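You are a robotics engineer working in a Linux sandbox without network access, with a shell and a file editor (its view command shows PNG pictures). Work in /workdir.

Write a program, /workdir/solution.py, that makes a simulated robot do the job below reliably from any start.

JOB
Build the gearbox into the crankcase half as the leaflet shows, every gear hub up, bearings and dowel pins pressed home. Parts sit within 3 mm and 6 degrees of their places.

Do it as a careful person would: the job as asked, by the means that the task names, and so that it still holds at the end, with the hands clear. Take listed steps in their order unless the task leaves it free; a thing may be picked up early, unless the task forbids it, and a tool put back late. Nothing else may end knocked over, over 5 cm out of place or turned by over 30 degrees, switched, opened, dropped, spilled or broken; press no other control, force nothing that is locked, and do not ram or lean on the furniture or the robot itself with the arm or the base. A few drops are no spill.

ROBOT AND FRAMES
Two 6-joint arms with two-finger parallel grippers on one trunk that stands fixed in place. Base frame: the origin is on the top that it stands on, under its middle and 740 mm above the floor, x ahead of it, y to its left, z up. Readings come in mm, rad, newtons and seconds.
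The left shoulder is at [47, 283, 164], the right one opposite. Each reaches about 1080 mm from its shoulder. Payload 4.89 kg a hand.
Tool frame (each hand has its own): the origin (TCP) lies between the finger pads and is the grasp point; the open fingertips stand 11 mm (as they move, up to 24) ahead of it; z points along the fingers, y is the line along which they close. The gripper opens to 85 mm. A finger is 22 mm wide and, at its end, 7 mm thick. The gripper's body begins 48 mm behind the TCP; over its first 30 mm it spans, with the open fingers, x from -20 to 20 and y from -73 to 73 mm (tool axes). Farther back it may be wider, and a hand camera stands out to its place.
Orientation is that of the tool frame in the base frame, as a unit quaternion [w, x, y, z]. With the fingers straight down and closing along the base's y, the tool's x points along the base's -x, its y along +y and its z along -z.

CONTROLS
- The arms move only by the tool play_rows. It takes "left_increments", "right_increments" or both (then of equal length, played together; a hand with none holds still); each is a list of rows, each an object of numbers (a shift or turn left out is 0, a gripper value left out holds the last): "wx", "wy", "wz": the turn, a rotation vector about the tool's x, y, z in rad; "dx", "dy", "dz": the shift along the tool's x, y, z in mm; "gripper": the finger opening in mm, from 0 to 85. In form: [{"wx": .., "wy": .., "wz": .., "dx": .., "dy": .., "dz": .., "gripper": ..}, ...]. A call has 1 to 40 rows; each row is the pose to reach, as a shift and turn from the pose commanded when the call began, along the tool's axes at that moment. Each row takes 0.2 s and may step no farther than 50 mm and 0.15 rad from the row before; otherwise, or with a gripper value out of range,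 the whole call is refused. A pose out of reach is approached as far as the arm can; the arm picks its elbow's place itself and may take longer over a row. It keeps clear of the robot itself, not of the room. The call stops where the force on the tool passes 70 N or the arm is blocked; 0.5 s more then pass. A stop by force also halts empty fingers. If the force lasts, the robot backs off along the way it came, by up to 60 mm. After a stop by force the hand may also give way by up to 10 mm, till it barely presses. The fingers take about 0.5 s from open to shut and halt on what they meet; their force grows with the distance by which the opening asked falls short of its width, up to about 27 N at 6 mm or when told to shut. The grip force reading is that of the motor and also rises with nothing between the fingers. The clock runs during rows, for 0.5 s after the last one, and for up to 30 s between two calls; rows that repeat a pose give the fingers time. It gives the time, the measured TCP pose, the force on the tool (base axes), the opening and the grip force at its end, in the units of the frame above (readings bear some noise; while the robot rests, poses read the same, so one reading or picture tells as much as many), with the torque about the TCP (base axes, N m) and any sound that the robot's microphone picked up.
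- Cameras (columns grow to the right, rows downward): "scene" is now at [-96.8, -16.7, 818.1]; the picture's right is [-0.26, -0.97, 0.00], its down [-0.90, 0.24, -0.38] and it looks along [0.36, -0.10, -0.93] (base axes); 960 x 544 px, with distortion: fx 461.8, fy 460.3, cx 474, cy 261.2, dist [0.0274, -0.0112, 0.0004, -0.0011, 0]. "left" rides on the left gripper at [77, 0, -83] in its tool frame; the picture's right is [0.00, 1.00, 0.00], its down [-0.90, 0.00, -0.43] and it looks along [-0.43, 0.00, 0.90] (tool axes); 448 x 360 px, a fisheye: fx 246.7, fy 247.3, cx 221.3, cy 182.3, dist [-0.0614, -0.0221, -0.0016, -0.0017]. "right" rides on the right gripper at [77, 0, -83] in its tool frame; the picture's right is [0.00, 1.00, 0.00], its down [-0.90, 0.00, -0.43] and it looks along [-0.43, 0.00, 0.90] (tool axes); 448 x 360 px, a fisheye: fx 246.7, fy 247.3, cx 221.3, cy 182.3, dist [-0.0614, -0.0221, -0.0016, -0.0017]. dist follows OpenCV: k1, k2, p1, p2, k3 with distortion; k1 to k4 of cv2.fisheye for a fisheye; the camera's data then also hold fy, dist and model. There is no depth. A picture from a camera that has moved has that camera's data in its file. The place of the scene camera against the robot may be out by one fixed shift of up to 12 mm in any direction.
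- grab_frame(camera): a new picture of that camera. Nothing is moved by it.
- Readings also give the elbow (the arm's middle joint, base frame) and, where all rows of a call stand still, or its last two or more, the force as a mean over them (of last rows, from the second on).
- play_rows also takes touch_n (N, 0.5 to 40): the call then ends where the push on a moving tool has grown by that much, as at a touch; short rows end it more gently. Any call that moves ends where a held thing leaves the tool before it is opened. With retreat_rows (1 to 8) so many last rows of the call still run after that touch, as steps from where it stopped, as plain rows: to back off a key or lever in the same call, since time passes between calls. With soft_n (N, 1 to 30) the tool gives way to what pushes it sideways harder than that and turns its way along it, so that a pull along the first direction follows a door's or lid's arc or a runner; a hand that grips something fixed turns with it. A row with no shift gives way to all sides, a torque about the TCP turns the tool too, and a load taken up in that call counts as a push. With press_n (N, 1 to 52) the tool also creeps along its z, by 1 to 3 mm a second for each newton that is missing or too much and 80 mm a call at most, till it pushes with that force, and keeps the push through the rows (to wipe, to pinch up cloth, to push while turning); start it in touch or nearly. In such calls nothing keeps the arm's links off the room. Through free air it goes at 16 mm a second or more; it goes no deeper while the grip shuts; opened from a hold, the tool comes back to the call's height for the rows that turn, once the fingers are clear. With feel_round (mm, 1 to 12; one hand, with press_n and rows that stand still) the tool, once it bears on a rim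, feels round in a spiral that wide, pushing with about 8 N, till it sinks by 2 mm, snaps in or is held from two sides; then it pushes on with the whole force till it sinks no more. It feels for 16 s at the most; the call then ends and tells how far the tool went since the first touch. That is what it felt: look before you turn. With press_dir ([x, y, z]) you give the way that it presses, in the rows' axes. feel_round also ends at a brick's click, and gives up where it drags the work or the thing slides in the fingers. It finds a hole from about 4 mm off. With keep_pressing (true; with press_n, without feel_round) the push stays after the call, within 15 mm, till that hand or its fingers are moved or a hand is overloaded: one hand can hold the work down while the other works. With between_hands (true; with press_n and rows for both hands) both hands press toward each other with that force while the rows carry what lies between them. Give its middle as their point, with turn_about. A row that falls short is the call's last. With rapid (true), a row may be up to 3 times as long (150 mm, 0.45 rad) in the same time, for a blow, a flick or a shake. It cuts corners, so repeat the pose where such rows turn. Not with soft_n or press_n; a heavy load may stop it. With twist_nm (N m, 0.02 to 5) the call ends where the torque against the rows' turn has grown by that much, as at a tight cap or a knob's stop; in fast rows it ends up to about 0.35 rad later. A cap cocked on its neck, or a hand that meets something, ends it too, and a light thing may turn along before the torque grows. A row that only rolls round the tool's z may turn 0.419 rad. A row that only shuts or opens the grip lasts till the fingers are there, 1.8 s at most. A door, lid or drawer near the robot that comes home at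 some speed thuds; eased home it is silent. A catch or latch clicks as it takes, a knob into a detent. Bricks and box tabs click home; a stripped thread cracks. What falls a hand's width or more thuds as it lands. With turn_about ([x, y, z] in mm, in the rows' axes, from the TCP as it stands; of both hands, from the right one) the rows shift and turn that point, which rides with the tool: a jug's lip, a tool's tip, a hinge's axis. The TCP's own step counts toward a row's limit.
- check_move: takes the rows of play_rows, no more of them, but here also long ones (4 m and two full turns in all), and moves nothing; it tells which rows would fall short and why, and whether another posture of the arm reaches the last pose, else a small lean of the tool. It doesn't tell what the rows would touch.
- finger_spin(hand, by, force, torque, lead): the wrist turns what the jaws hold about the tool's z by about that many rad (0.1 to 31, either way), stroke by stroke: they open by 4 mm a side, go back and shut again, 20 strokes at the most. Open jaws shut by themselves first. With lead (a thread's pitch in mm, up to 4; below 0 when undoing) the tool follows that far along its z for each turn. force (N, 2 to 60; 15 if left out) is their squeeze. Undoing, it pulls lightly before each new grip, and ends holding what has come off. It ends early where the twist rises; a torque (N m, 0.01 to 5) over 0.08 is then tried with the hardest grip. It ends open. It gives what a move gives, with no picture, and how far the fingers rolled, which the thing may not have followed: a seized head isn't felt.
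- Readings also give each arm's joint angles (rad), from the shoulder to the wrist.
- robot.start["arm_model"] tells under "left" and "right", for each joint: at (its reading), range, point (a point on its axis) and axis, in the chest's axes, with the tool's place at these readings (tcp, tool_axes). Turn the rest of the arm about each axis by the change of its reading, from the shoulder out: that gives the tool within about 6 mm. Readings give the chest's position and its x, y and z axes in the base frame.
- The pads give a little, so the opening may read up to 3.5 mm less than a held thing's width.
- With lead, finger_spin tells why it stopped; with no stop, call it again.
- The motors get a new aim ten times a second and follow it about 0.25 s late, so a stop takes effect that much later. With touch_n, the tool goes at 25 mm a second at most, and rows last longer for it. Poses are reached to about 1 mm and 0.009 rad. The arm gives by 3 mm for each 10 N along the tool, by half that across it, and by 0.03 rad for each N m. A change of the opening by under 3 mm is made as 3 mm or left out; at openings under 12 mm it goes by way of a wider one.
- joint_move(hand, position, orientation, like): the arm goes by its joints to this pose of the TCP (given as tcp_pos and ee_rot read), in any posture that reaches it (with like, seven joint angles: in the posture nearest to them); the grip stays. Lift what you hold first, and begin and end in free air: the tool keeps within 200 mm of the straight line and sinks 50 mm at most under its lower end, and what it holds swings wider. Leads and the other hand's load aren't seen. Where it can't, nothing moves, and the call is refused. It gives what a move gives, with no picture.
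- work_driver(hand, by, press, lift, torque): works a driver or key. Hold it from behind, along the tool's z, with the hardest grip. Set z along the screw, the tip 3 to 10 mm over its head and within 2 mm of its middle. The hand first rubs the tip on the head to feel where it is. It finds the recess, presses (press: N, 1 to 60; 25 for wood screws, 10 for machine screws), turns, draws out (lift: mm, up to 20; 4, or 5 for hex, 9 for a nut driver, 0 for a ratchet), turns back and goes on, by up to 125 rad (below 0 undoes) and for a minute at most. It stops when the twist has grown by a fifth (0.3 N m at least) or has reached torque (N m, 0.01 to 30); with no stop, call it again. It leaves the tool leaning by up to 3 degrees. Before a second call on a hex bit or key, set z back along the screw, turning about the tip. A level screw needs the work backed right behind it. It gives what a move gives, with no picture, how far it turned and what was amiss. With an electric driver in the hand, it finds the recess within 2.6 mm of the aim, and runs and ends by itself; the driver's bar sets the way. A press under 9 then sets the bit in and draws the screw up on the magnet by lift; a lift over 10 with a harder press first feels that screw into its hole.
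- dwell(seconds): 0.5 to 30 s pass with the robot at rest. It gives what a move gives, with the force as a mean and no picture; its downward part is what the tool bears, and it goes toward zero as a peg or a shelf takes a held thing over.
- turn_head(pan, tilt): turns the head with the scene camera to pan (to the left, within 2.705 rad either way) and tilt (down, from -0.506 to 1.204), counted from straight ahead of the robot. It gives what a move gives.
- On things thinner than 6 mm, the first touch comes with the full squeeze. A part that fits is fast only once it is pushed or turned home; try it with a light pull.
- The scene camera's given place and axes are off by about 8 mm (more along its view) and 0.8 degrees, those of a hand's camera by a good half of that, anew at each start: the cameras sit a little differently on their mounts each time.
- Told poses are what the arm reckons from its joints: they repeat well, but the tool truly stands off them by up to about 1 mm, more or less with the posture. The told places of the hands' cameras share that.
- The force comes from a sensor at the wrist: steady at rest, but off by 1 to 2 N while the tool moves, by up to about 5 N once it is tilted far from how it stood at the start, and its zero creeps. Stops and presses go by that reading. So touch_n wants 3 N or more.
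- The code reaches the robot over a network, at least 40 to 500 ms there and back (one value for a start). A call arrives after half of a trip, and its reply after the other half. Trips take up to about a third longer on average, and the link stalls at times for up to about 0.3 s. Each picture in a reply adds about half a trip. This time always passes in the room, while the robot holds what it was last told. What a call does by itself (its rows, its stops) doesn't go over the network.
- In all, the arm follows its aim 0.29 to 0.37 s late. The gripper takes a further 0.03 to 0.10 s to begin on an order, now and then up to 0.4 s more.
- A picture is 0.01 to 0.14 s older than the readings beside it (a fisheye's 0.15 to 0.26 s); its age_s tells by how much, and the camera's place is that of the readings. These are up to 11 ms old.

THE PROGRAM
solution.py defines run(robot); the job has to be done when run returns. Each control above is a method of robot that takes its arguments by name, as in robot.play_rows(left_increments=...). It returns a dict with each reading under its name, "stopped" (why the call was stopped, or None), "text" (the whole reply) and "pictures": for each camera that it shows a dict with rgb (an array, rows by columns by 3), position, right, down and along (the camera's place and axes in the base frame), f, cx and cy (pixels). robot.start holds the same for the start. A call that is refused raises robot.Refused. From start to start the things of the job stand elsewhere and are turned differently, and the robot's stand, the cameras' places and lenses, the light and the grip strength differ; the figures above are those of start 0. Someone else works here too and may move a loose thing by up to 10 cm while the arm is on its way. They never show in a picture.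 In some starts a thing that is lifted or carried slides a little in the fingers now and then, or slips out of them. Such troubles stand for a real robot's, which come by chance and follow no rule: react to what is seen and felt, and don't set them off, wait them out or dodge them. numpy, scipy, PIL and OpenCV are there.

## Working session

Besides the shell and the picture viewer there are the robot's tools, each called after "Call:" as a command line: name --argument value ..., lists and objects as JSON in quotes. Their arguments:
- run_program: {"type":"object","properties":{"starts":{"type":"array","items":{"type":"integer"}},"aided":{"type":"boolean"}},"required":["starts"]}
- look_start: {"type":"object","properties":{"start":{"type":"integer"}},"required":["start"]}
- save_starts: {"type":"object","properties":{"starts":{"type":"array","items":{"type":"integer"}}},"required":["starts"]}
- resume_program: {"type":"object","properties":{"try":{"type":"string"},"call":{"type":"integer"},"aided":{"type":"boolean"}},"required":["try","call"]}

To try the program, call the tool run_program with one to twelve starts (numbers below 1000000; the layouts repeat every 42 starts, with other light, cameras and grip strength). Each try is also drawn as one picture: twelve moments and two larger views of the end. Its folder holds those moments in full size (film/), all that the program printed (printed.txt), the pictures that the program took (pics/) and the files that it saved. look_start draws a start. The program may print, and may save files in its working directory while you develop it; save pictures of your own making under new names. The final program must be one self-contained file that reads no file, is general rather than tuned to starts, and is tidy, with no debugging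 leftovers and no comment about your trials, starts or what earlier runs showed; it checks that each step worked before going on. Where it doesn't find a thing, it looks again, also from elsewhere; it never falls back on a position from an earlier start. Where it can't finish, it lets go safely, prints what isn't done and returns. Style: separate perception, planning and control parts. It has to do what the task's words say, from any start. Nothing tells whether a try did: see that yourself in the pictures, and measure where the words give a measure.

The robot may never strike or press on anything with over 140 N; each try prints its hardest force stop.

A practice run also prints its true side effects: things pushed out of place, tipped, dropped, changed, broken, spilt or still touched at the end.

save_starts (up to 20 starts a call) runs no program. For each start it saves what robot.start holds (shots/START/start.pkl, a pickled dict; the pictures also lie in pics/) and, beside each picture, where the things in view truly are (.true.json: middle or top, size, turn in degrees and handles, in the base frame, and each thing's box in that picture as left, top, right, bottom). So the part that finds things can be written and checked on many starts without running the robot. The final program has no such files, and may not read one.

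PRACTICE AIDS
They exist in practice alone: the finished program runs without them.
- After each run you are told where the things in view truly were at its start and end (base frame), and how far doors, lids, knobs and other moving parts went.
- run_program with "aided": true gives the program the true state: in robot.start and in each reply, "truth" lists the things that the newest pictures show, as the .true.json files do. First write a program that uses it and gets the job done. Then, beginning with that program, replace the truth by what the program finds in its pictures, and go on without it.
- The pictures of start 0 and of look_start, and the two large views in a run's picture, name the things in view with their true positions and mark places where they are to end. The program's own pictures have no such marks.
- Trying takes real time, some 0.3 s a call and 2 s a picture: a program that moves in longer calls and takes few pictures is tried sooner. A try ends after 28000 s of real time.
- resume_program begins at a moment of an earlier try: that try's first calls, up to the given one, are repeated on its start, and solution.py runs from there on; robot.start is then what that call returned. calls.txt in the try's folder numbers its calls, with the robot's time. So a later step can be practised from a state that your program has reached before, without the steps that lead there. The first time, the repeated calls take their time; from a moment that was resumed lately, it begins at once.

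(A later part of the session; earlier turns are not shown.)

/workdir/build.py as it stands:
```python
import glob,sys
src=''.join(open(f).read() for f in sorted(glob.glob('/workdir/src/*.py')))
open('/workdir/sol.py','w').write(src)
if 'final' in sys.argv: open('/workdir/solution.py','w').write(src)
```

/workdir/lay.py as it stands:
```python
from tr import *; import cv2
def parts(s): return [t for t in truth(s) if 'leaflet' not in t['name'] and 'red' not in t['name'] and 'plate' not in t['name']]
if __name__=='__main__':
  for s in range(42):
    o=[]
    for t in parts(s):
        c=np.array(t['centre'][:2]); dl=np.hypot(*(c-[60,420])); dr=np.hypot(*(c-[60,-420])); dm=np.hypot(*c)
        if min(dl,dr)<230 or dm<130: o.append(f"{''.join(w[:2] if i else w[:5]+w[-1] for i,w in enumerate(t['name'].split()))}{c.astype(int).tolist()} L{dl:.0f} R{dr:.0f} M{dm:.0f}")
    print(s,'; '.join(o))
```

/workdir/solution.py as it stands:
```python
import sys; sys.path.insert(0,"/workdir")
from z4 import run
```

```bash
cd /workdir && (nohup python t6.py $(seq 0 9) $(seq 11 19) > t6_new_a.txt 2>&1 &) ; (nohup python t6.py $(seq 20 24) $(seq 28 33) $(seq 35 41) > t6_new_b.txt 2>&1 &) ; cat src/a_base.py
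```

```text
"""Build the gearbox into the crankcase half, in the order of the leaflet.

Lengths are in mm and angles in rad, in the base frame unless noted.
The file has five parts: models, perception, planning, control and the job itself.
"""
from contextlib import suppress
from dataclasses import dataclass, replace
from functools import cached_property
from itertools import takewhile

import cv2
import numpy as np
from scipy.optimize import least_squares
from scipy.sparse.csgraph import dijkstra
from scipy.spatial.transform import Rotation

# ======================================================================================
# Models: geometry, the parts and the crankcase
# ======================================================================================

HANDS = ("left", "right")
UP = np.array([0.0, 0.0, 1.0])
DOWN = np.diag([-1.0, 1.0, -1.0])       # fingers down, camera toward -x
DEG = np.pi / 180
TURNS = np.arange(0, 360, 10) * DEG


class Trouble(Exception):
    """A step did not work; the text says why."""


class Slipped(Trouble):
    """A part has left the fingers, about at this place."""

    def __init__(self, kind, place):
        super().__init__(f"the {kind.name} has slipped out")
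        self.lost = (kind, place)


class Elsewhere(Trouble):
    """A part does not lie as the plan took it to."""


class Misjudged(Trouble):
    """A part did not feel as it looked."""


class Blocked(Trouble):
    """An arm did not get where it was sent."""


class NoWay(Trouble):
    """There is no route for an arm."""


class Stuck(Trouble):
    """A part is on its shaft or in its hole, but not home."""


def rot(axis, angle):
    """Rotation matrices about a coordinate axis, for any array of angles."""
    angle = np.asarray(angle, float)
    matrix = np.zeros(angle.shape + (3, 3))
    i, j = (axis + 1) % 3, (axis + 2) % 3
    matrix[..., axis, axis] = 1
    matrix[..., i, i] = matrix[..., j, j] = np.cos(angle)
    matrix[..., j, i] = np.sin(angle)
    matrix[..., i, j] = -np.sin(angle)
    return matrix


def to_rotvec(matrix):
    return Rotation.from_matrix(matrix).as_rotvec()


def from_rotvec(vector):
    return Rotation.from_rotvec(vector).as_matrix()


def norm(vector):
    return np.linalg.norm(vector, axis=-1)


def wrap(angle, period=2 * np.pi):
    return (angle + period / 2) % period - period / 2


def shortfall(gap, wanted):
    return np.maximum(wanted - gap, 0)


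def heading(angle):
    """Level unit vectors at these angles."""
    angle = np.asarray(angle, float)
    return np.stack([np.cos(angle), np.sin(angle), 0 * angle], -1)


def at_height(point, z):
    return np.array([point[0], point[1], z], float)


def circle(radius, count=36):
    return radius * heading(np.arange(count) * 2 * np.pi / count)


@dataclass
class Pose:
    """A place and a turn; both may carry leading array dimensions."""
    p: np.ndarray
    R: np.ndarray

    def __matmul__(self, other):
        return Pose(self.p + (self.R @ other.p[..., None])[..., 0], self.R @ other.R)

    def __getitem__(self, index):
        return Pose(self.p[index], self.R[index])

    def inverse(self):
        back = np.swapaxes(self.R, -1, -2)
        return Pose(-(back @ self.p[..., None])[..., 0], back)

    def apply(self, points):
        return np.asarray(points, float) @ self.R.T + self.p

    def moved(self, shift):
        return Pose(self.p + shift, self.R)

    def toward(self, other, share):
        turn = from_rotvec(share * to_rotvec(self.R.T @ other.R))
        return Pose(self.p + share * (other.p - self.p), self.R @ turn)

    @property
    def yaw(self):
        return np.arctan2(self.R[..., 1, 0], self.R[..., 0, 0])


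def level_pose(x, y, yaw=0.0, z=0.0):
    return Pose(np.array([x, y, z], float), rot(2, yaw))


class Grid:
    """A level square raster: columns run along x and rows along y."""

    def __init__(self, middle, half, step, z=0.0):
        self.step, self.z = step, z
        counts = np.ceil(np.broadcast_to(half, 2) / step).astype(int)
        self.origin = np.asarray(middle, float)[:2] - counts * step
        self.shape = (2 * counts[1] + 1, 2 * counts[0] + 1)

    def points(self):
        rows, columns = np.indices(self.shape)
        return np.stack([self.origin[0] + columns * self.step, self.origin[1] + rows * self.step,
                         np.full(self.shape, self.z)], -1)

    def widened(self, cells):
        counts = np.array(self.shape[::-1]) // 2
        return Grid(self.place(*counts), (counts + cells - 0.5) * self.step, self.step, self.z)

    def place(self, column, row):
        return self.origin + np.array([column, row]) * self.step

    def paint(self, shapes, count):
        """Paint (label, outline) pairs one over the other. Returns a soft mask for each of the labels 1 to count."""
        fine = 3
        image = np.zeros((self.shape[0] * fine, self.shape[1] * fine), np.uint8)
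        for label, outline in shapes:
            cells = (outline[:, :2] - self.origin) / self.step * fine + (fine - 1) / 2
            cv2.fillPoly(image, [np.round(cells * 16).astype(np.int32)], label, shift=4)
        return [cv2.resize((image == label).astype(np.float32), self.shape[::-1], interpolation=cv2.INTER_AREA)
                for label in range(1, count + 1)]


# The crankcase's frame lies on the table between the shafts, x toward the drum's socket.
THIN, THICK, RAIL, SOCKET = (0.0, 26.25), (0.0, -26.25), (46.0, 0.0), (75.6, 0.0)
DOWEL_HOLES = ((0.0, 83.2), (0.0, -91.4))
BOLT_HOLES = ((-56.6, -12.92), (-48.52, 43.68), (44.89, 60.08), (92.66, 28.5),
              (100.96, -21.19), (56.76, -57.44), (-43.51, -66.45))
RIM_CIRCLES = ((0.0, 28.5, 51.2), (0.2, -27.7, 58.5), (75.7, 0.0, 33.2))
RIM_Z, RIM_WIDTH, CASE_FLOOR = 48.5, 5.3, 22.0
SHAFT_TOP, SHOULDER, RAIL_TOP, SOCKET_TOP = 108.5, 94.0, 94.0, 35.0
CASE_MIDDLE = (22.0, -4.0, RIM_Z)
BASE_PLATE = ((-42, -110, -10), (70, 102, 14))
PLATE_BOLTS = ((-30, -99.5), (59.5, -99.5), (-30, 89), (59.5, 89))


def rim_outline(inset=0.0):
    """The rim's outer edge in the crankcase's frame: the hull of three circles."""
    normals = circle(1.0, 72)[:, :2]
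    circles = np.array(RIM_CIRCLES)
    chosen = circles[np.argmax(normals @ circles[:, :2].T + circles[:, 2], axis=1)]
    return chosen[:, :2] + normals * (chosen[:, 2:] - inset)


@dataclass(frozen=True)
class Kind:
    """A sort of part. Its frame lies at its foot, z up its axis, x toward a fork's jaws."""
    name: str
    family: str
    colour: str
    slices: tuple       # (radius, from z, to z) of the round pieces
    bore: float         # radius of the hole along the axis
    grip: float         # width between the pads
    grip_z: float       # height of the fingertips over its foot when it is taken upright
    period: int = 0     # degrees of turn after which it looks the same; 0 if it is round
    jaws: float = 0.0   # inner radius of a fork's jaws

    @property
    def radius(self):
        return max(piece[0] for piece in self.slices)

    @property
    def height(self):
        return max(piece[2] for piece in self.slices)

    @property
    def centre(self):
        return np.array([24.0 if self.jaws else 0.0, 0.0, self.height / 2])

    @property
    def pieces(self):
        """The cylinders that it is about made of, as (x, radius, from z, to z)."""
        blade = [(x, radius, 0, FORK_BLADE) for x, radius in ((16, 7), (27, 7), (FORK_REACH - 2, self.jaws + 5))]
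        return [(0, *piece) for piece in self.slices] + blade * bool(self.jaws)

    def misfit(self, rise):
        """How far from a usual way of lying it is with its axis rising so steeply."""
        rise = np.clip(rise, -1, 1)
        upright = np.arccos(np.abs(rise) if self.family in ("bearing", "dowel") else rise)
        return np.minimum(upright, np.arcsin(np.abs(rise))) if self.family in ("drum", "dowel") else upright

    @property
    def taken_by_hub(self):
        return self.family == "gear" and self.grip_z >= self.slices[0][2]


FORK_REACH, FORK_BLADE = 53.0, 4.0


def blade_outline(kind):
    """The outline of a fork's blade, from its boss round its jaws and back."""
    outer = kind.jaws + 5.3
    arc = lambda size, first, last: size * heading(np.linspace(first, last, 10)) + [FORK_REACH, 0, 0]
    half = np.vstack([np.linspace([0, 6, 0], [30, 6, 0], 10), arc(outer, np.pi - np.arcsin(6 / outer), 80 * DEG),
                      arc(kind.jaws, 80 * DEG, np.pi)])
    return np.vstack([half, half[::-1] * [1, -1, 1]])


def gear(size, colour, diameter):
    hub, bore = (11.0, 7.7) if colour == "black" else (15.0, 10.2)
    # Fingertips that rest on the face keep a gear from tipping. One with no face to speak of is taken by its teeth.
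    grip, grip_z = (2 * hub, 10.0) if diameter > 2 * hub + 10 else (diameter - 2.5, 2.0)
    return Kind(f"{size} {colour} gear", "gear", colour, ((diameter / 2, 0, 10), (hub, 10, 17)), bore, grip, grip_z)


BLACK_GEARS = [gear(size, "black", diameter) for size, diameter in
               (("smallest", 27.5), ("small", 38.0), ("large", 47.0), ("largest", 55.0))]
SILVER_GEARS = [gear(size, "silver", diameter) for size, diameter in
                (("largest", 80.0), ("large", 69.5), ("small", 61.0), ("smallest", 52.5))]
WIDE_FORK = Kind("wide shift fork", "fork", "orange", ((8.7, 0, 16),), 5.3, 17.3, 5.5, 360, 15.9)
NARROW_FORK = Kind("narrow shift fork", "fork", "yellow", ((8.7, 0, 16),), 5.3, 17.3, 5.5, 360, 11.7)
DRUM = Kind("shift drum", "drum", "black", ((6, 0, 12), (16, 12, 64), (13.5, 64, 70)), 0.0, 32.0, 40.0, 60)
SMALL_BEARING = Kind("small ball bearing", "bearing", "orange", ((16, 0, 10),), 6.0, 32.0, 2.5)
LARGE_BEARING = Kind("large ball bearing", "bearing", "blue", ((20, 0, 12),), 8.5, 40.0, 2.5)
DOWEL = Kind("dowel pin", "dowel", "yellow", ((5, 0, 20),), 0.0, 10.0, 13.0)
BLOCK = Kind("wooden block", "block", "orange", ((22, 0, 14),), 6.0, 34.0, 4.0, 90)
KINDS = BLACK_GEARS + SILVER_GEARS + [WIDE_FORK, NARROW_FORK, DRUM, SMALL_BEARING, LARGE_BEARING, DOWEL, BLOCK]


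@dataclass(frozen=True)
class Step:
    """One part's place in the crankcase: heights are those of the part's foot."""
    kind: Kind
    place: tuple
    entry: float        # where it meets its shaft or hole
    seat: float         # where it is home
    toward: tuple = None  # the shaft that a fork's jaws go round

    @property
    def yaw(self):
        return np.arctan2(*np.subtract(self.toward, self.place)[::-1]) if self.toward else 0.0

    @property
    def top(self):
        return self.seat + self.kind.height

    @property
    def pressed(self):
        return self.kind.family in ("bearing", "dowel")


def gear_pair(level):
    return [Step(gears[level], shaft, SHAFT_TOP, 26.0 + 17 * level)
            for gears, shaft in ((BLACK_GEARS, THIN), (SILVER_GEARS, THICK))]


LEAFLET = (gear_pair(0) + gear_pair(1) + [Step(WIDE_FORK, RAIL, RAIL_TOP, 53.0, THICK)]
           + gear_pair(2) + [Step(NARROW_FORK, RAIL, RAIL_TOP, 70.0, THIN)] + gear_pair(3)
           + [Step(DRUM, SOCKET, SOCKET_TOP, 23.0),
              Step(SMALL_BEARING, THIN, SHAFT_TOP, 95.0), Step(LARGE_BEARING, THICK, SHAFT_TOP, 95.0)]
           + [Step(DOWEL, hole, RIM_Z, 40.0) for hole in DOWEL_HOLES])


@dataclass(eq=False)
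class Part:
    """A part as it was found."""
    kind: Kind
    pose: Pose
    score: float = 1.0  # how well it matched
    pixel: float = 0.0  # mm to a pixel where it was seen
    askew: bool = False  # fallen upside down, on edge or onto something

    @property
    def lying(self):
        """Whether it is a drum or dowel on its side."""
        return abs(self.pose.R[2, 2]) < 0.5 and not self.askew

    @property
    def shows_yaw(self):
        return self.lying or self.kind.period > 0

    @property
    def sure(self):
        """Whether it was seen well enough to leave no doubt."""
        least = {"gear": 0.68, "dowel": 0.68, "drum": 0.6}.get(self.kind.family, 0.45)
        return self.pixel < 2.0 and self.score > (0.68 if self.askew else least)

    @property
    def yaw(self):
        """Where a fork's jaws point, or the top of a lying part."""
        return np.arctan2(self.pose.R[1, 2], self.pose.R[0, 2]) if self.lying else self.pose.yaw

    @property
    def middle(self):
        return self.pose.apply(self.kind.centre)

    @property
    def span(self):
        """About how far it reaches from its middle."""
        return 36.0 if self.kind.jaws or self.kind is DRUM else self.kind.radius

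    def columns(self):
        """Upright cylinders (x, y, radius, top) that enclose it."""
        kind = self.kind
        if self.lying:
            count = int(kind.height / kind.radius) + 1
            along = np.linspace(0.6 * kind.radius, kind.height - 0.6 * kind.radius, count)
            return [(*self.pose.apply([0, 0, z])[:2], 1.2 * kind.radius, 2 * kind.radius) for z in along]
        sine, cosine, found = np.hypot(*self.pose.R[:2, 2]), abs(self.pose.R[2, 2]), []
        for along, radius, low, high in kind.pieces:
            (x, y, z), half = self.pose.apply([along, 0, (low + high) / 2]), (high - low) / 2
            found.append((x, y, radius + sine * half, z + sine * radius + cosine * half))
        return found

    def hulls(self, margin=0.0):
        """The corners of its pieces."""
        ring = lambda x, radius, z: self.pose.apply(circle(radius + margin, 16) + [x, 0, z])
        return [np.vstack([ring(x, radius, low - margin), ring(x, radius, high + margin)])
                for x, radius, low, high in self.kind.pieces]

    def filling(self):
        """Points that fill it."""
        points = np.vstack([Grid(self.kind.centre, 42, 3.0, z).points() for z in np.arange(1, self.kind.height, 2.5)])
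        points = self.pose.apply(points)
        return points[self.distance(points) < -0.5]

    @property
    def bottom(self):
        return np.vstack(self.hulls())[:, 2].min()

    def distance(self, points):
        """How far points are outside it."""
        x, y, z = np.moveaxis(self.pose.inverse().apply(points), -1, 0)
        return np.min([prism_distance(np.hypot(x - along, y) - radius, np.maximum(low - z, z - high))
                       for along, radius, low, high in self.kind.pieces], axis=0)


def lying_pose(kind, middle, yaw):
    """A drum or dowel on its side, its axis pointing along yaw."""
    return Pose(at_height(middle, kind.radius) - heading(yaw) * kind.height / 2, rot(2, yaw) @ rot(1, np.pi / 2))
```

```bash
cd /workdir && sed -n 300,540p src/f_plan.py; cat src/e_fallen.py
```

```text
                verdicts[number, turn] = bool(moves) and moves[0].cost < least_cost(goals) + DETOUR / 2
            return verdicts[number, turn]

        for cost, hand, tool, slant in grasps:
            held = held_as(part, tool)
            move = Move(hand, tool, held, None, cost + DETOUR, False, slant)
            if len(tried) < 30 and not move.spent(tried):
                tried.append(move)
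                for number, spot in enumerate(spots):
                    for goal in self.set_downs(hand, part, held, tool @ held.pose, spot):
                        if handy(number, goal):
                            return replace(move, goal=goal)
        return None

    def pinching_moves(self, part, spare, slack):
        """Ways to pinch a fallen part with the hand open so much wider, as yet for any hand and spot."""
        moves = []
        for width, tools, costs in pinches(part):
            opening = min(width + spare, 85.0)
            gaps = self.room.hand_gap(tools, opening, skip=part) if len(costs) else costs
            for i in np.flatnonzero(gaps > -slack):
                held = Part(part.kind, tools[i].inverse() @ part.pose, askew=True)
                miss, goal = righted(held, opening)
                cost = costs[i] + shortfall(gaps[i], 4) + 0.2 * shortfall(8, miss / DEG) - 0.3 * (opening - width)
                moves.append(Move(None, tools[i], held, goal, cost + 3 * DETOUR, False, 0.0, (width, opening)))
        return moves

    def completed(self, move, part, spots, failed, slack):
        """A pinch with a hand, a way to the part and a spot to put it on; None if there are none for it."""
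        opening = move.widths[1]
        for slant in SLANTS:
            tools = hover(move.grasp, PINCH_LIFTS, slant)
            centres, radii = hand_and_load(tools, opening)
            beside = self.room.hand_gap(tools, opening, skip=part)
            if (part.distance(centres) - radii).min() < -1 or beside.min() < -slack:
                continue
            for hand in self.hands:
                move = replace(move, hand=hand, slant=slant)
                arm, _ = self.column_gaps(hand, move.grasp[None], PINCH_LIFTS[::2], opening, part, slant)
                for spot in spots * bool(arm.min() > -3 and not move.spent(failed)):
                    for goal in self.set_downs(hand, part, move.held, move.goal, spot, opening):
                        return replace(move, goal=goal)
        return None

    def righting_move(self, part, failed):
        """The best move that brings a fallen part to a free spot, as nearly the right way up as can be; or None."""
        spots = self.open_spots(part)[:4]
        for slack in (1.0, 2.5, 4.0):       # rather than give up, the fingers may graze what is beside the part
            moves = self.pinching_moves(part, 14, slack) + self.pinching_moves(part, 6, slack)
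            for move in sorted(moves, key=lambda move: move.cost)[:600]:
                if found := self.completed(move, part, spots, failed, slack):
                    return found
        return None

    def best_move(self, part, step, failed):
        """The best move with this part for a step, given those that have failed; None if there is none."""
        if part.askew:
            return self.righting_move(part, failed)
        goals = {}
        moves = [move for move in self.direct_moves(part, step, goals) if not move.spent(failed)]
        if part.lying and sum(move.fits for move in failed) > 1:       # slanted holds have had their chances
            moves = [move for move in moves if not move.fits] or moves
        if not moves or moves[0].cost > least_cost(goals) + DETOUR:
            shift = self.shifting_move(part, step, goals, failed)
            if shift and (not moves or moves[0].cost > least_cost(goals) + shift.cost):
                return shift
        return moves[0] if moves else self.righting_move(part, failed)

    def presses(self, step, width, hand, now):
        """Hands and upright tool poses with the fingertips on top of a fitted part; those near this pose come first."""
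        top = self.room.seat(step, step.top + fingertip(width)).p
        tools = Pose(np.array([top] * len(TURNS)), rot(2, TURNS + (now @ Pose(0 * UP, DOWN)).yaw) @ DOWN)
        found = []
        for each in self.hands:
            arm, things = self.column_gaps(each, tools, (1.5, 15.0, 40.0), width)
            arm, things = arm.min(0), things.min(0)
            cost = tightness(arm, things, 4) + 3 * np.abs(wrap(TURNS)) + 5 * (TURNS > 0) + 20 * (each != hand)
            found += [(cost[i], each, tools[i]) for i in np.flatnonzero((arm > -8) & (things > 0.5))]
        return [choice[1:] for choice in sorted(found, key=lambda choice: choice[0])]

    # ---- views

    def views(self, hand, target, distances, tilts):
        """Tool poses from which the hand's camera looks down at a point."""
        turns, tilts, distances = (a.ravel() for a in np.meshgrid(TURNS, np.array(tilts) * DEG, distances))
        R = rot(2, turns) @ rot(1, tilts) @ DOWN
        along = R @ CAMERA_IN_TOOL.R[:, 2]
        tools = Pose(target - along * distances[:, None] - R @ CAMERA_IN_TOOL.p, R)
        arm, things = self.column_gaps(hand, tools, (0.0,), 85.0)
        high = lowest(hand_and_load(tools, 85.0)) > TRAVEL_FLOOR
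        return [tools[i] for i in np.flatnonzero((arm[0] > 2) & (things[0] > 22) & high & (along[:, 2] < -0.65))]

    def views_of_table(self, target, postures):
        """Hands and tool poses with a free line of sight to a spot on the table, the best first."""
        found = []
        for hand in self.hands:
            for tool in self.views(hand, target, np.array([235.0, 320.0]), range(-60, 61, 15)):
                eye, posture = (tool @ CAMERA_IN_TOOL).p, posture_of(hand, tool)
                sight = (np.linspace(eye, target, 9)[2:-1], np.full(6, 12.0))
                fixed = min(capsule_gap(sight, list(MAST) + Body(hand, posture).links[:5]),
                            self.room.arms_gap(hand, sight, None), box_distance(sight[0], *MAST_PLATE).min() - 12,
                            self.room.leaflet_distance(sight[0]).min() - 12)
                cost = (shortfall(fixed, 30) * 8 + norm(eye - target) + norm(eye[:2] - target[:2])
                        + 0.05 * travel_between(postures[hand], posture))
                found.append((cost, hand, tool))
        return [choice[1:] for choice in sorted(found, key=lambda choice: choice[0])]

    def inspection(self, target):
        """The hand that can look at a point from the most varied sides, and its views."""
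        spread = lambda tools: norm(np.std([(tool @ CAMERA_IN_TOOL).p[:2] for tool in tools], axis=0)) if tools else 0
        return max(((hand, self.views_round(hand, target, 4)) for hand in self.hands), key=lambda way: spread(way[1]))

    def views_round(self, hand, target, count):
        """Views of a point with the fingers as upright as may be, spread over the wrist's range."""
        for tilts, distances in (((0,), (205, 250)), ((-15, 0, 15), (205, 250)), (range(-60, 61, 15), (230, 300))):
            tools = self.views(hand, target, np.array(distances, float), tilts)
            turns = np.array([posture_of(hand, tool)[5] for tool in tools])
            if len(tools) >= count and np.ptp(turns) > 2.5:
                break
        if not tools:
            return []
        spread = min(np.ptp(turns), 2 * np.pi * (count - 1) / count)
        wanted = (turns.min() + turns.max()) / 2 + np.linspace(-spread / 2, spread / 2, count)
        heights = np.array([tool.p[2] for tool in tools])
        return [tools[np.argmin(np.abs(turns - turn) + 0.002 * (-1) ** k * heights)] for k, turn in enumerate(wanted)]

    # ---- routes

    def free_space(self, hand, ends, idle, width, held, floor):
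        """A test of which postures are free on a way between two ends. Raises NoWay if the goal is not."""
        def gaps(postures):
            tools = Body(hand, postures).tool
            arm = np.min([self.room.arm_gap(hand, postures, idle)]
                         + [travel_between(postures, bad) - 50 for each, bad in self.shunned if each == hand], axis=0)
            return np.stack([arm, self.room.hand_gap(tools, width, held) - 12,
                             lowest(hand_and_load(tools, width, held)) - floor], -1)

        def free(postures):
            # Close to an end the arm may be as tight as it is there.
            near = np.clip(1.5 - travel_between(postures[:, None], ends) / 100, 0, 1)
            return np.all(gaps(postures) + (near[..., None] * owed).max(1) >= 0, axis=-1)

        owed = np.clip(1.0 - gaps(ends), 0, 200)
        if owed[1, 0] > 13:
            raise NoWay(f"the {hand} arm has no room there")
        return free

    def carrying_route(self, hand, start, goal, idle, width, held):
        """A route on which a load stays low, over bare table, and rises only close to its goal; or None."""
        room = self.room
        free = self.free_space(hand, np.array([start, goal]), idle, width, held, CARRY_FLOOR - 5)
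        height = lambda tools: lowest(hand_and_load(tools, width, held))
        load = lambda tools: (tools.p + tools.R @ held.middle) * [1, 1, 0]
        risk = lambda spots, spread: np.exp(-np.maximum(room.bare_round(spots) - held.span, 0) / spread)
        first, last = Body(hand, start).tool, Body(hand, goal).tool
        if height(first) > TRAVEL_FLOOR or not any(each.kind is DRUM for each in [held, *room.loose, *room.built]):
            return None

        # Gates are spots round the goal where the load may rise.
        rise = (height(last) - CARRY_FLOOR) * (height(last) > CARRY_FLOOR + 10)
        offsets = np.vstack([circle(distance, 18) for distance in range(40, 240, 15)]) if rise else np.zeros((1, 3))
        high = Pose(last.p + offsets, np.array([last.R] * len(offsets)))
        tops, gates = posture_of(hand, high), posture_of(hand, high.moved(-rise * UP))
        usable = np.flatnonzero(free(tops) & free(gates))
        spots = load(high)[usable]
        crossing = (risk(np.linspace(spots, load(last), 12), 20).mean(0) + 0.1) * norm(offsets[usable])

        # Curves lead from the start to each gate, bent to either side.
        shares = np.linspace(0, 1, 24)
        bends = np.array([(a * (1 - shares) + b * shares) * np.sin(np.pi * shares)
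                          for a in range(-150, 151, 50) for b in range(-150, 151, 50)])[..., None]
        chords = (spots - load(first))[:, None, None]
        curves = load(first) + shares[:, None] * chords + bends * np.cross(UP, chords) / (norm(chords)[..., None] + 20)
        costs = ((risk(curves[:, :, 1:], 10) + 0.15) * norm(np.diff(curves, axis=2))).sum(2)
        costs += (2 * crossing + 0.5 * rise * risk(spots, 25))[:, None]
        heights = np.interp(shares, (0, 0.2, 1), (height(first), CARRY_FLOOR, height(last) - rise))
        for _ in range(40 if len(usable) else 0):
            gate, bend = np.unravel_index(np.argmin(costs), costs.shape)
            tools = Body(hand, np.linspace(start, gates[usable[gate]], len(shares))).tool
            shifts = curves[gate, bend] - load(tools) + (heights - height(tools))[:, None] * UP
            low = posture_of(hand, tools.moved(shifts))
            ending = straight([low[-1], tops[usable[gate]], goal]) if rise else []
            bad = ~free(low) | (np.abs(np.diff(joints_of(low), axis=0, append=joints_of(low[-1:]))).max(1) > 0.5)
            if bad.any():
                costs += 100 * (norm(curves[:, :, 1:-1, None] - curves[gate, bend, bad]) < 20).any((2, 3))
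                costs[gate, bend] = np.inf
            elif all(free(leg[::2]).all() for leg in ending):
                return [low] + ending
            else:
                costs[gate] = np.inf
        return None

    def route(self, hand, start, goal, idle, width, held=None):
        """The legs of a way from start to goal, each a close row of postures. Raises NoWay if there is none."""
        legs = held and self.carrying_route(hand, start, goal, idle, width, held)
        if legs:
            return legs
        ends = np.array([start, goal])
        free = self.free_space(hand, ends, idle, width, held, TRAVEL_FLOOR)
        passable = lambda a, b: free(np.linspace(a, b, int(travel_between(a, b) / 10) + 2)).all()
        if passable(start, goal):
            return straight(ends)
        for wildness in (0.0, 1.0, 2.0):
            nodes = self.waypoints(start, goal, wildness, held is not None)
            nodes = np.vstack([ends, nodes[free(nodes)]])
            lengths = travel_between(nodes[:, None], nodes) + 40
            sound = set()
            for _ in range(250):
                before = dijkstra(lengths, indices=1, return_predecessors=True)[1]
                if before[0] < 0:
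                    break
                path = [0]
                while path[-1] != 1:
                    path.append(before[path[-1]])
                for edge in set(zip(path, path[1:])) - sound:
                    if passable(*nodes[list(edge)]):
                        sound.add(edge)
                    else:
                        lengths[edge] = lengths[edge[::-1]] = 0
                if sound.issuperset(zip(path, path[1:])):
                    return straight(nodes[path])
        raise NoWay(f"the {hand} arm has no way there")

    def waypoints(self, start, goal, wildness, holding):
        """Postures to go by: above and beside the straight way, and scattered more widely if asked."""
        nodes = []
        for share, turned in ((0, 0), (0, 1), (0.5, 0.5), (1, 0), (1, 1)):
            base = start + (goal - start) * [share, share, share, turned, turned, turned]
            nodes += [base + [0, out, up, 0, 0, 0] for out in (-120, 0, 120) for up in (0, 50, 120, 220, 350)]
        nodes = np.array(nodes)
        spread = wildness * np.array([0.3, 90, 60, 0.1 if holding else 0.25, 0.1 if holding else 0.25, 0.5])
        return np.vstack([nodes, nodes + self.random.normal(size=nodes.shape) * spread]) if wildness else nodes


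# ---- parts that have fallen, and may lie any way up

def strokes(part, eye):
    """Short strokes along the edges and teeth of a part that the eye can see: their middles and their directions."""
    kind, eye = part.kind, part.pose.inverse().apply(eye)
    ring, across = circle(1.0, 28), np.cross(UP, eye) / np.hypot(*eye[:2])
    round_it, above = np.cross(UP, ring), eye[2] > kind.height / 2
    found = [(kind.bore * ring + above * kind.height * UP, round_it)] * bool(kind.bore)
    for radius, low, high in kind.slices:
        if kind.family == "gear" and low == 0:
            found += [((radius - 1.2) * ring + z * UP, ring) for z in (low, high)]
            found += [(radius * ring + z * UP, UP + 0 * ring) for z in (low + 3, high - 3)]
        else:
            found += [(radius * ring + z * UP, round_it) for z in (low, high)]
        heights = np.arange(low + 1, high, 2.5)[:, None]
        found += [(side * radius * across + heights * UP, UP + 0 * heights) for side in (-1, 1)]
    if kind.jaws:
        outline = blade_outline(kind)[2:-2] + above * FORK_BLADE * UP
        found.append((outline, np.gradient(outline, axis=0) / 3))
    points, ways = (np.vstack(each) for each in zip(*found))
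    sight = points + (eye - points) / norm(eye - points)[:, None] * np.array([1.5, 4, 8, 14, 22])[:, None, None]
    hidden = np.any([(norm(sight[..., :2]) < radius - 0.3) & (low < sight[..., 2]) & (sight[..., 2] < high)
                     for radius, low, high in kind.slices], axis=(0, 1))
    return part.pose.apply(points[~hidden]), ways[~hidden] @ part.pose.R.T


def edge_fit(picture, part, shifts, step):
    """How well a part's strokes run along the edges in a picture, for each of these shifts of it."""
    points, ways = strokes(part, picture.pose.p)
    pixels = picture.project(points)
    x, y = (picture.project(points + ways) - pixels).T
    pattern = np.stack([y * y - x * x, -2 * x * y], -1) / (np.hypot(x, y)[:, None] + 1e-6)
    offsets = picture.project(part.middle + shifts) - picture.project(part.middle)
    places = (offsets.reshape(-1, 1, 2) + pixels).astype(np.float32)
    found = cv2.remap(picture.grains[step > 2], places, None, cv2.INTER_LINEAR).reshape(len(places), -1)
    return (found @ pattern.ravel().astype(np.float32)).reshape(shifts.shape[:2]) / norm(pattern).sum()


def match_views(pictures, part, reach, step):
    """The part, shifted any way within reach to where it fits all pictures best. Fine steps heed its colour too."""
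    shifts = np.vstack([Grid((0, 0), reach, step, z).points() for z in np.arange(-reach, reach + 0.1, step)])
    total = -0.05 * shortfall(part.bottom + shifts[..., 2], -1)
    for picture in pictures:
        total += edge_fit(picture, part, shifts, step) / len(pictures)
        if step < 2:
            fit = colour_fit(picture, part, 1.7 * reach, step)
            cells = (picture.onto_level(part.middle + shifts, part.middle[2]) - part.middle)[..., :2] / step
            total += 0.5 * cv2.remap(fit, np.float32(cells + len(fit) // 2), None, cv2.INTER_LINEAR) / len(pictures)
    best = np.unravel_index(np.argmax(total), total.shape)
    return replace(part, pose=part.pose.moved(shifts[best]), score=float(total[best]))


def tumbled(kind, middle, R):
    return Part(kind, Pose(middle - R @ kind.centre, R), askew=True)


def polish(pictures, part, angle, reach, step):
    """The part, turned in steps of this angle and shifted, till it fits the pictures no better."""
    part = match_views(pictures, part, reach, step)
    turns = [rot(axis, sign * angle) for axis in range(2 + bool(part.kind.jaws)) for sign in (-1, 1)]
    for _ in range(4):
        tries = [tumbled(part.kind, part.middle, part.pose.R @ turn) for turn in turns]
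        best = max((match_views(pictures, each, reach, step) for each in tries), key=lambda each: each.score)
        if best.score <= part.score:
            break
        part = best
    return part


def flipped(part):
    """The part the other way up, with its widest piece in the same place."""
    _, _, low, high = max(part.kind.pieces, key=lambda piece: piece[1])
    return replace(part, pose=part.pose @ Pose((low + high) * UP, rot(0, np.pi)))


def suspects(pictures, room, kind, spot, count):
    """Points round a spot, clear of all that is known, where the pictures show this kind's colour, the best first."""
    points = np.vstack([Grid(spot, 130, 6.0, z).points() for z in range(8, 100, 6)])
    span, shows = Part(kind, None).span, []
    known = [hull for part in room.parts() for hull in part.hulls(2.0)] + room.solids()
    for picture in pictures:
        colour = picture.colours["metal" if kind.colour == "silver" else kind.colour]
        if kind.family == "bearing":        # on edge it shows little but steel
            colour = colour + 0.3 * picture.colours["metal"]
        if kind.family == "gear":           # teeth show as fine detail
            bright = picture.shades[..., 0]
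            colour = colour * (0.3 + 2 * ramp(np.abs(blur(bright, 0.6) - blur(bright, 1.6)), 0.01, 0.05))
        size = 0.5 * span / picture.pixel_size(at_height(spot, 0))
        fresh = colour * picture.usable * (1 - 0.6 * picture.covered(known))
        shows.append(picture.sample(blur(fresh, size) - 0.5 * blur(fresh, 2.5 * size), points))
    free = room.things_gap((points[..., None, :], np.zeros(1)))
    values = np.mean(shows, axis=0) * ((free > 2) & (free < span + 5)) / (1 + norm(points - spot) / 200)
    found = []
    while len(found) < count and values.max() > 0.02:
        found.append(points.reshape(-1, 3)[np.argmax(values)])
        values[np.abs(points - found[-1]).max(-1) < 20] = 0
    return found


def plausible(room, part):
    """The part with its score lowered if it would reach into something or hang in the air, or is not believed."""
    gaps = room.things_gap((part.filling()[:, None], np.zeros(1)))
    doubt = 3 * np.mean(gaps < -2) + 0.02 * np.clip(gaps.min() - 4, 0, 8) + 0.3 * (not believed(room, part))
    return replace(part, score=part.score - doubt)


def locate(pictures, room, kind, spot):
    """The best match near a spot for a part that may lie any way up, from several views; None if there is none."""
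    count = 24 if kind.jaws else 50
    attitudes = rot(2, np.arange(count) * 2.4) @ rot(1, np.arccos(1 - (np.arange(count) + 0.5) / count))
    if kind.jaws:
        attitudes = (attitudes[:, None] @ rot(2, TURNS[::2])).reshape(-1, 3, 3)
    best = lambda parts, count: sorted(parts, key=lambda part: -plausible(room, part).score)[:count]
    parts = []
    for point in suspects(pictures, room, kind, spot, 3 if kind.jaws else 14):
        tries = [match_views(pictures, tumbled(kind, point, R), 15, 2.5) for R in attitudes]
        parts += sorted(tries, key=lambda part: -part.score)[:6 if kind.jaws else 3]
    parts = best([polish(pictures, part, 12 * DEG, 5, 1.25) for part in best(parts, 12)], 2)
    parts = [polish(pictures, each, 7 * DEG, 4, 1.0) for part in parts for each in (part, flipped(part))]
    for part in best(parts, 1):
        rivals = [polish(pictures, tumbled(rival, part.middle, part.pose.R), 7 * DEG, 6, 1.0) for rival in KINDS
                  if rival is not kind and (rival.family, rival.colour) == (kind.family, kind.colour)]
        if all(rival.score < part.score + 0.05 for rival in rivals):
            clear = [picture for picture in pictures if room.in_sight(picture.pose.p, part.middle)]
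            if 1 < len(clear) < len(pictures) and part.span < 22:    # a view that can't show it only misleads
                pictures, part = clear, polish(clear, polish(clear, part, 12 * DEG, 9, 1.25), 7 * DEG, 4, 1.0)
            return plausible(room, polish(pictures, part, 3 * DEG, 2.1, 0.7))
    return None


def settled(room, part):
    """A fallen part as one that lies in the usual way, if it does."""
    kind, (x, y, rise) = part.kind, part.pose.R[:, 2]
    lying = kind in (DRUM, DOWEL) and abs(rise) < 0.5
    usual = resting(kind, part.middle, np.arctan2(y, x) if lying else part.pose.yaw, lying)
    alone = room.bare_round(part.middle) > part.span        # then it has nothing to lean on
    flush = abs(part.middle[2] - usual.middle[2]) < 2
    if kind.misfit(rise) < (35 if alone else 6 * flush) * DEG or kind is DOWEL and alone:
        return replace(usual, score=0.7, pixel=1.0)
    return part


def stray_patches(picture, room, kind):
    """Places on the table where a picture shows a kind's colour and no part is known to lie."""
    colour = "metal" if kind.colour == "silver" or kind.family == "bearing" else kind.colour
    return [middle for middle, size, area in patches(picture, room, colour, room.loose, 3.6)
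            if area > 6 * kind.radius and size < 150]
```

```bash
cd /workdir && sleep 420; while pgrep -f t6.py >/dev/null; do sleep 5; [ $SECONDS -gt 560 ] && break; done; python - <<'E'
def rd(*fs):
    d={}
    for f in fs:
        for l in open(f):
            w=l.split(); d[w[0]]=' '.join(w[:-1])
    return d
a=rd('t6_old_a.txt','t6_old_b.txt'); b=rd('t6_new_a.txt','t6_new_b.txt')
print(len(b))
for k in b:
    if a.get(k)!=b[k]: print(a.get(k)); print(b[k]); print()
E
```

```text
29
0 [155. -42.] lr l7 l6 l1 l0 l1 l1 [smsi l15] l1 l1 l0 r0 r0 l0 l4 l6+4
0 [155. -42.] lr l7 l6 l1 l0 l1 l1 [smsi l15] l1 l1 l0 r0 r0 l0 l5 l6+4

20 [205. 8.] lr r7 r4 r1 r0 r1 r1 [smsi r12] l5 r1 r0 r7 r0 [laba r12] r4 l7+3
20 [205. 8.] lr r7 r4 r1 r0 r1 r1 [smsi r12] l5 l2 r0 r7 r0 [laba r12] r4 l7+3

29 [205. -92.] lr r7 r4 [smbl r12] r0 [wish r15] r1 r0 r1 r1 r0 r0 [smba r16s] r0 l4 r4
29 [205. -92.] lr r7 r4 [smbl r12] r0 [wish r15] r1 r0 r1 r1 r0 r0 [smba r16s] r0 l4 r5+4

30 [205. 8.] lr l7 r4 r1 r0 l5 r1 [smsi r20s] l1 r1 [XSsi r15] l0 r0 r0 l4 r4
30 [205. 8.] lr l7 r4 r1 r0 l5 r1 [smsi r20s] l1 r1 [XSsi r15] l0 r0 r0 l4 r5+4

37 [205. -92.] lr r7 r4 r1 [lasi r15] r1 r1 [smsi r12] r1 r1 [XSsi r12] r0 r0 r0 r4 r5
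37 [205. -92.] lr r7 r4 r1 [lasi r15] r1 r1 [smsi r12] r1 r1 [XSsi r12] r0 r0 r0 r5 r5+4
```

```bash
cd /workdir && sleep 100; pgrep -f t6.py; grep -c NONE t6_new_a.txt t6_new_b.txt; wc -l t6_new_*.txt; python build.py final && python lint.py; cp solution.py keep_v4.py; rm -rf src_v043; cp -r src src_v043; head -20 solution.py; grep -n -i "start [0-9]\|trial\|run [0-9]\|debug\|pickle\|open(" solution.py; awk 'length>120' solution.py | wc -l
```

```text
15321
t6_new_a.txt:0
t6_new_b.txt:0
  18 t6_new_a.txt
  18 t6_new_b.txt
  36 total
unused def run
"""Build the gearbox into the crankcase half, in the order of the leaflet.

Lengths are in mm and angles in rad, in the base frame unless noted.
The file has five parts: models, perception, planning, control and the job itself.
"""
from contextlib import suppress
from dataclasses import dataclass, replace
from functools import cached_property
from itertools import takewhile

import cv2
import numpy as np
from scipy.optimize import least_squares
from scipy.sparse.csgraph import dijkstra
from scipy.spatial.transform import Rotation

# ======================================================================================
# Models: geometry, the parts and the crankcase
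# ======================================================================================

0
```

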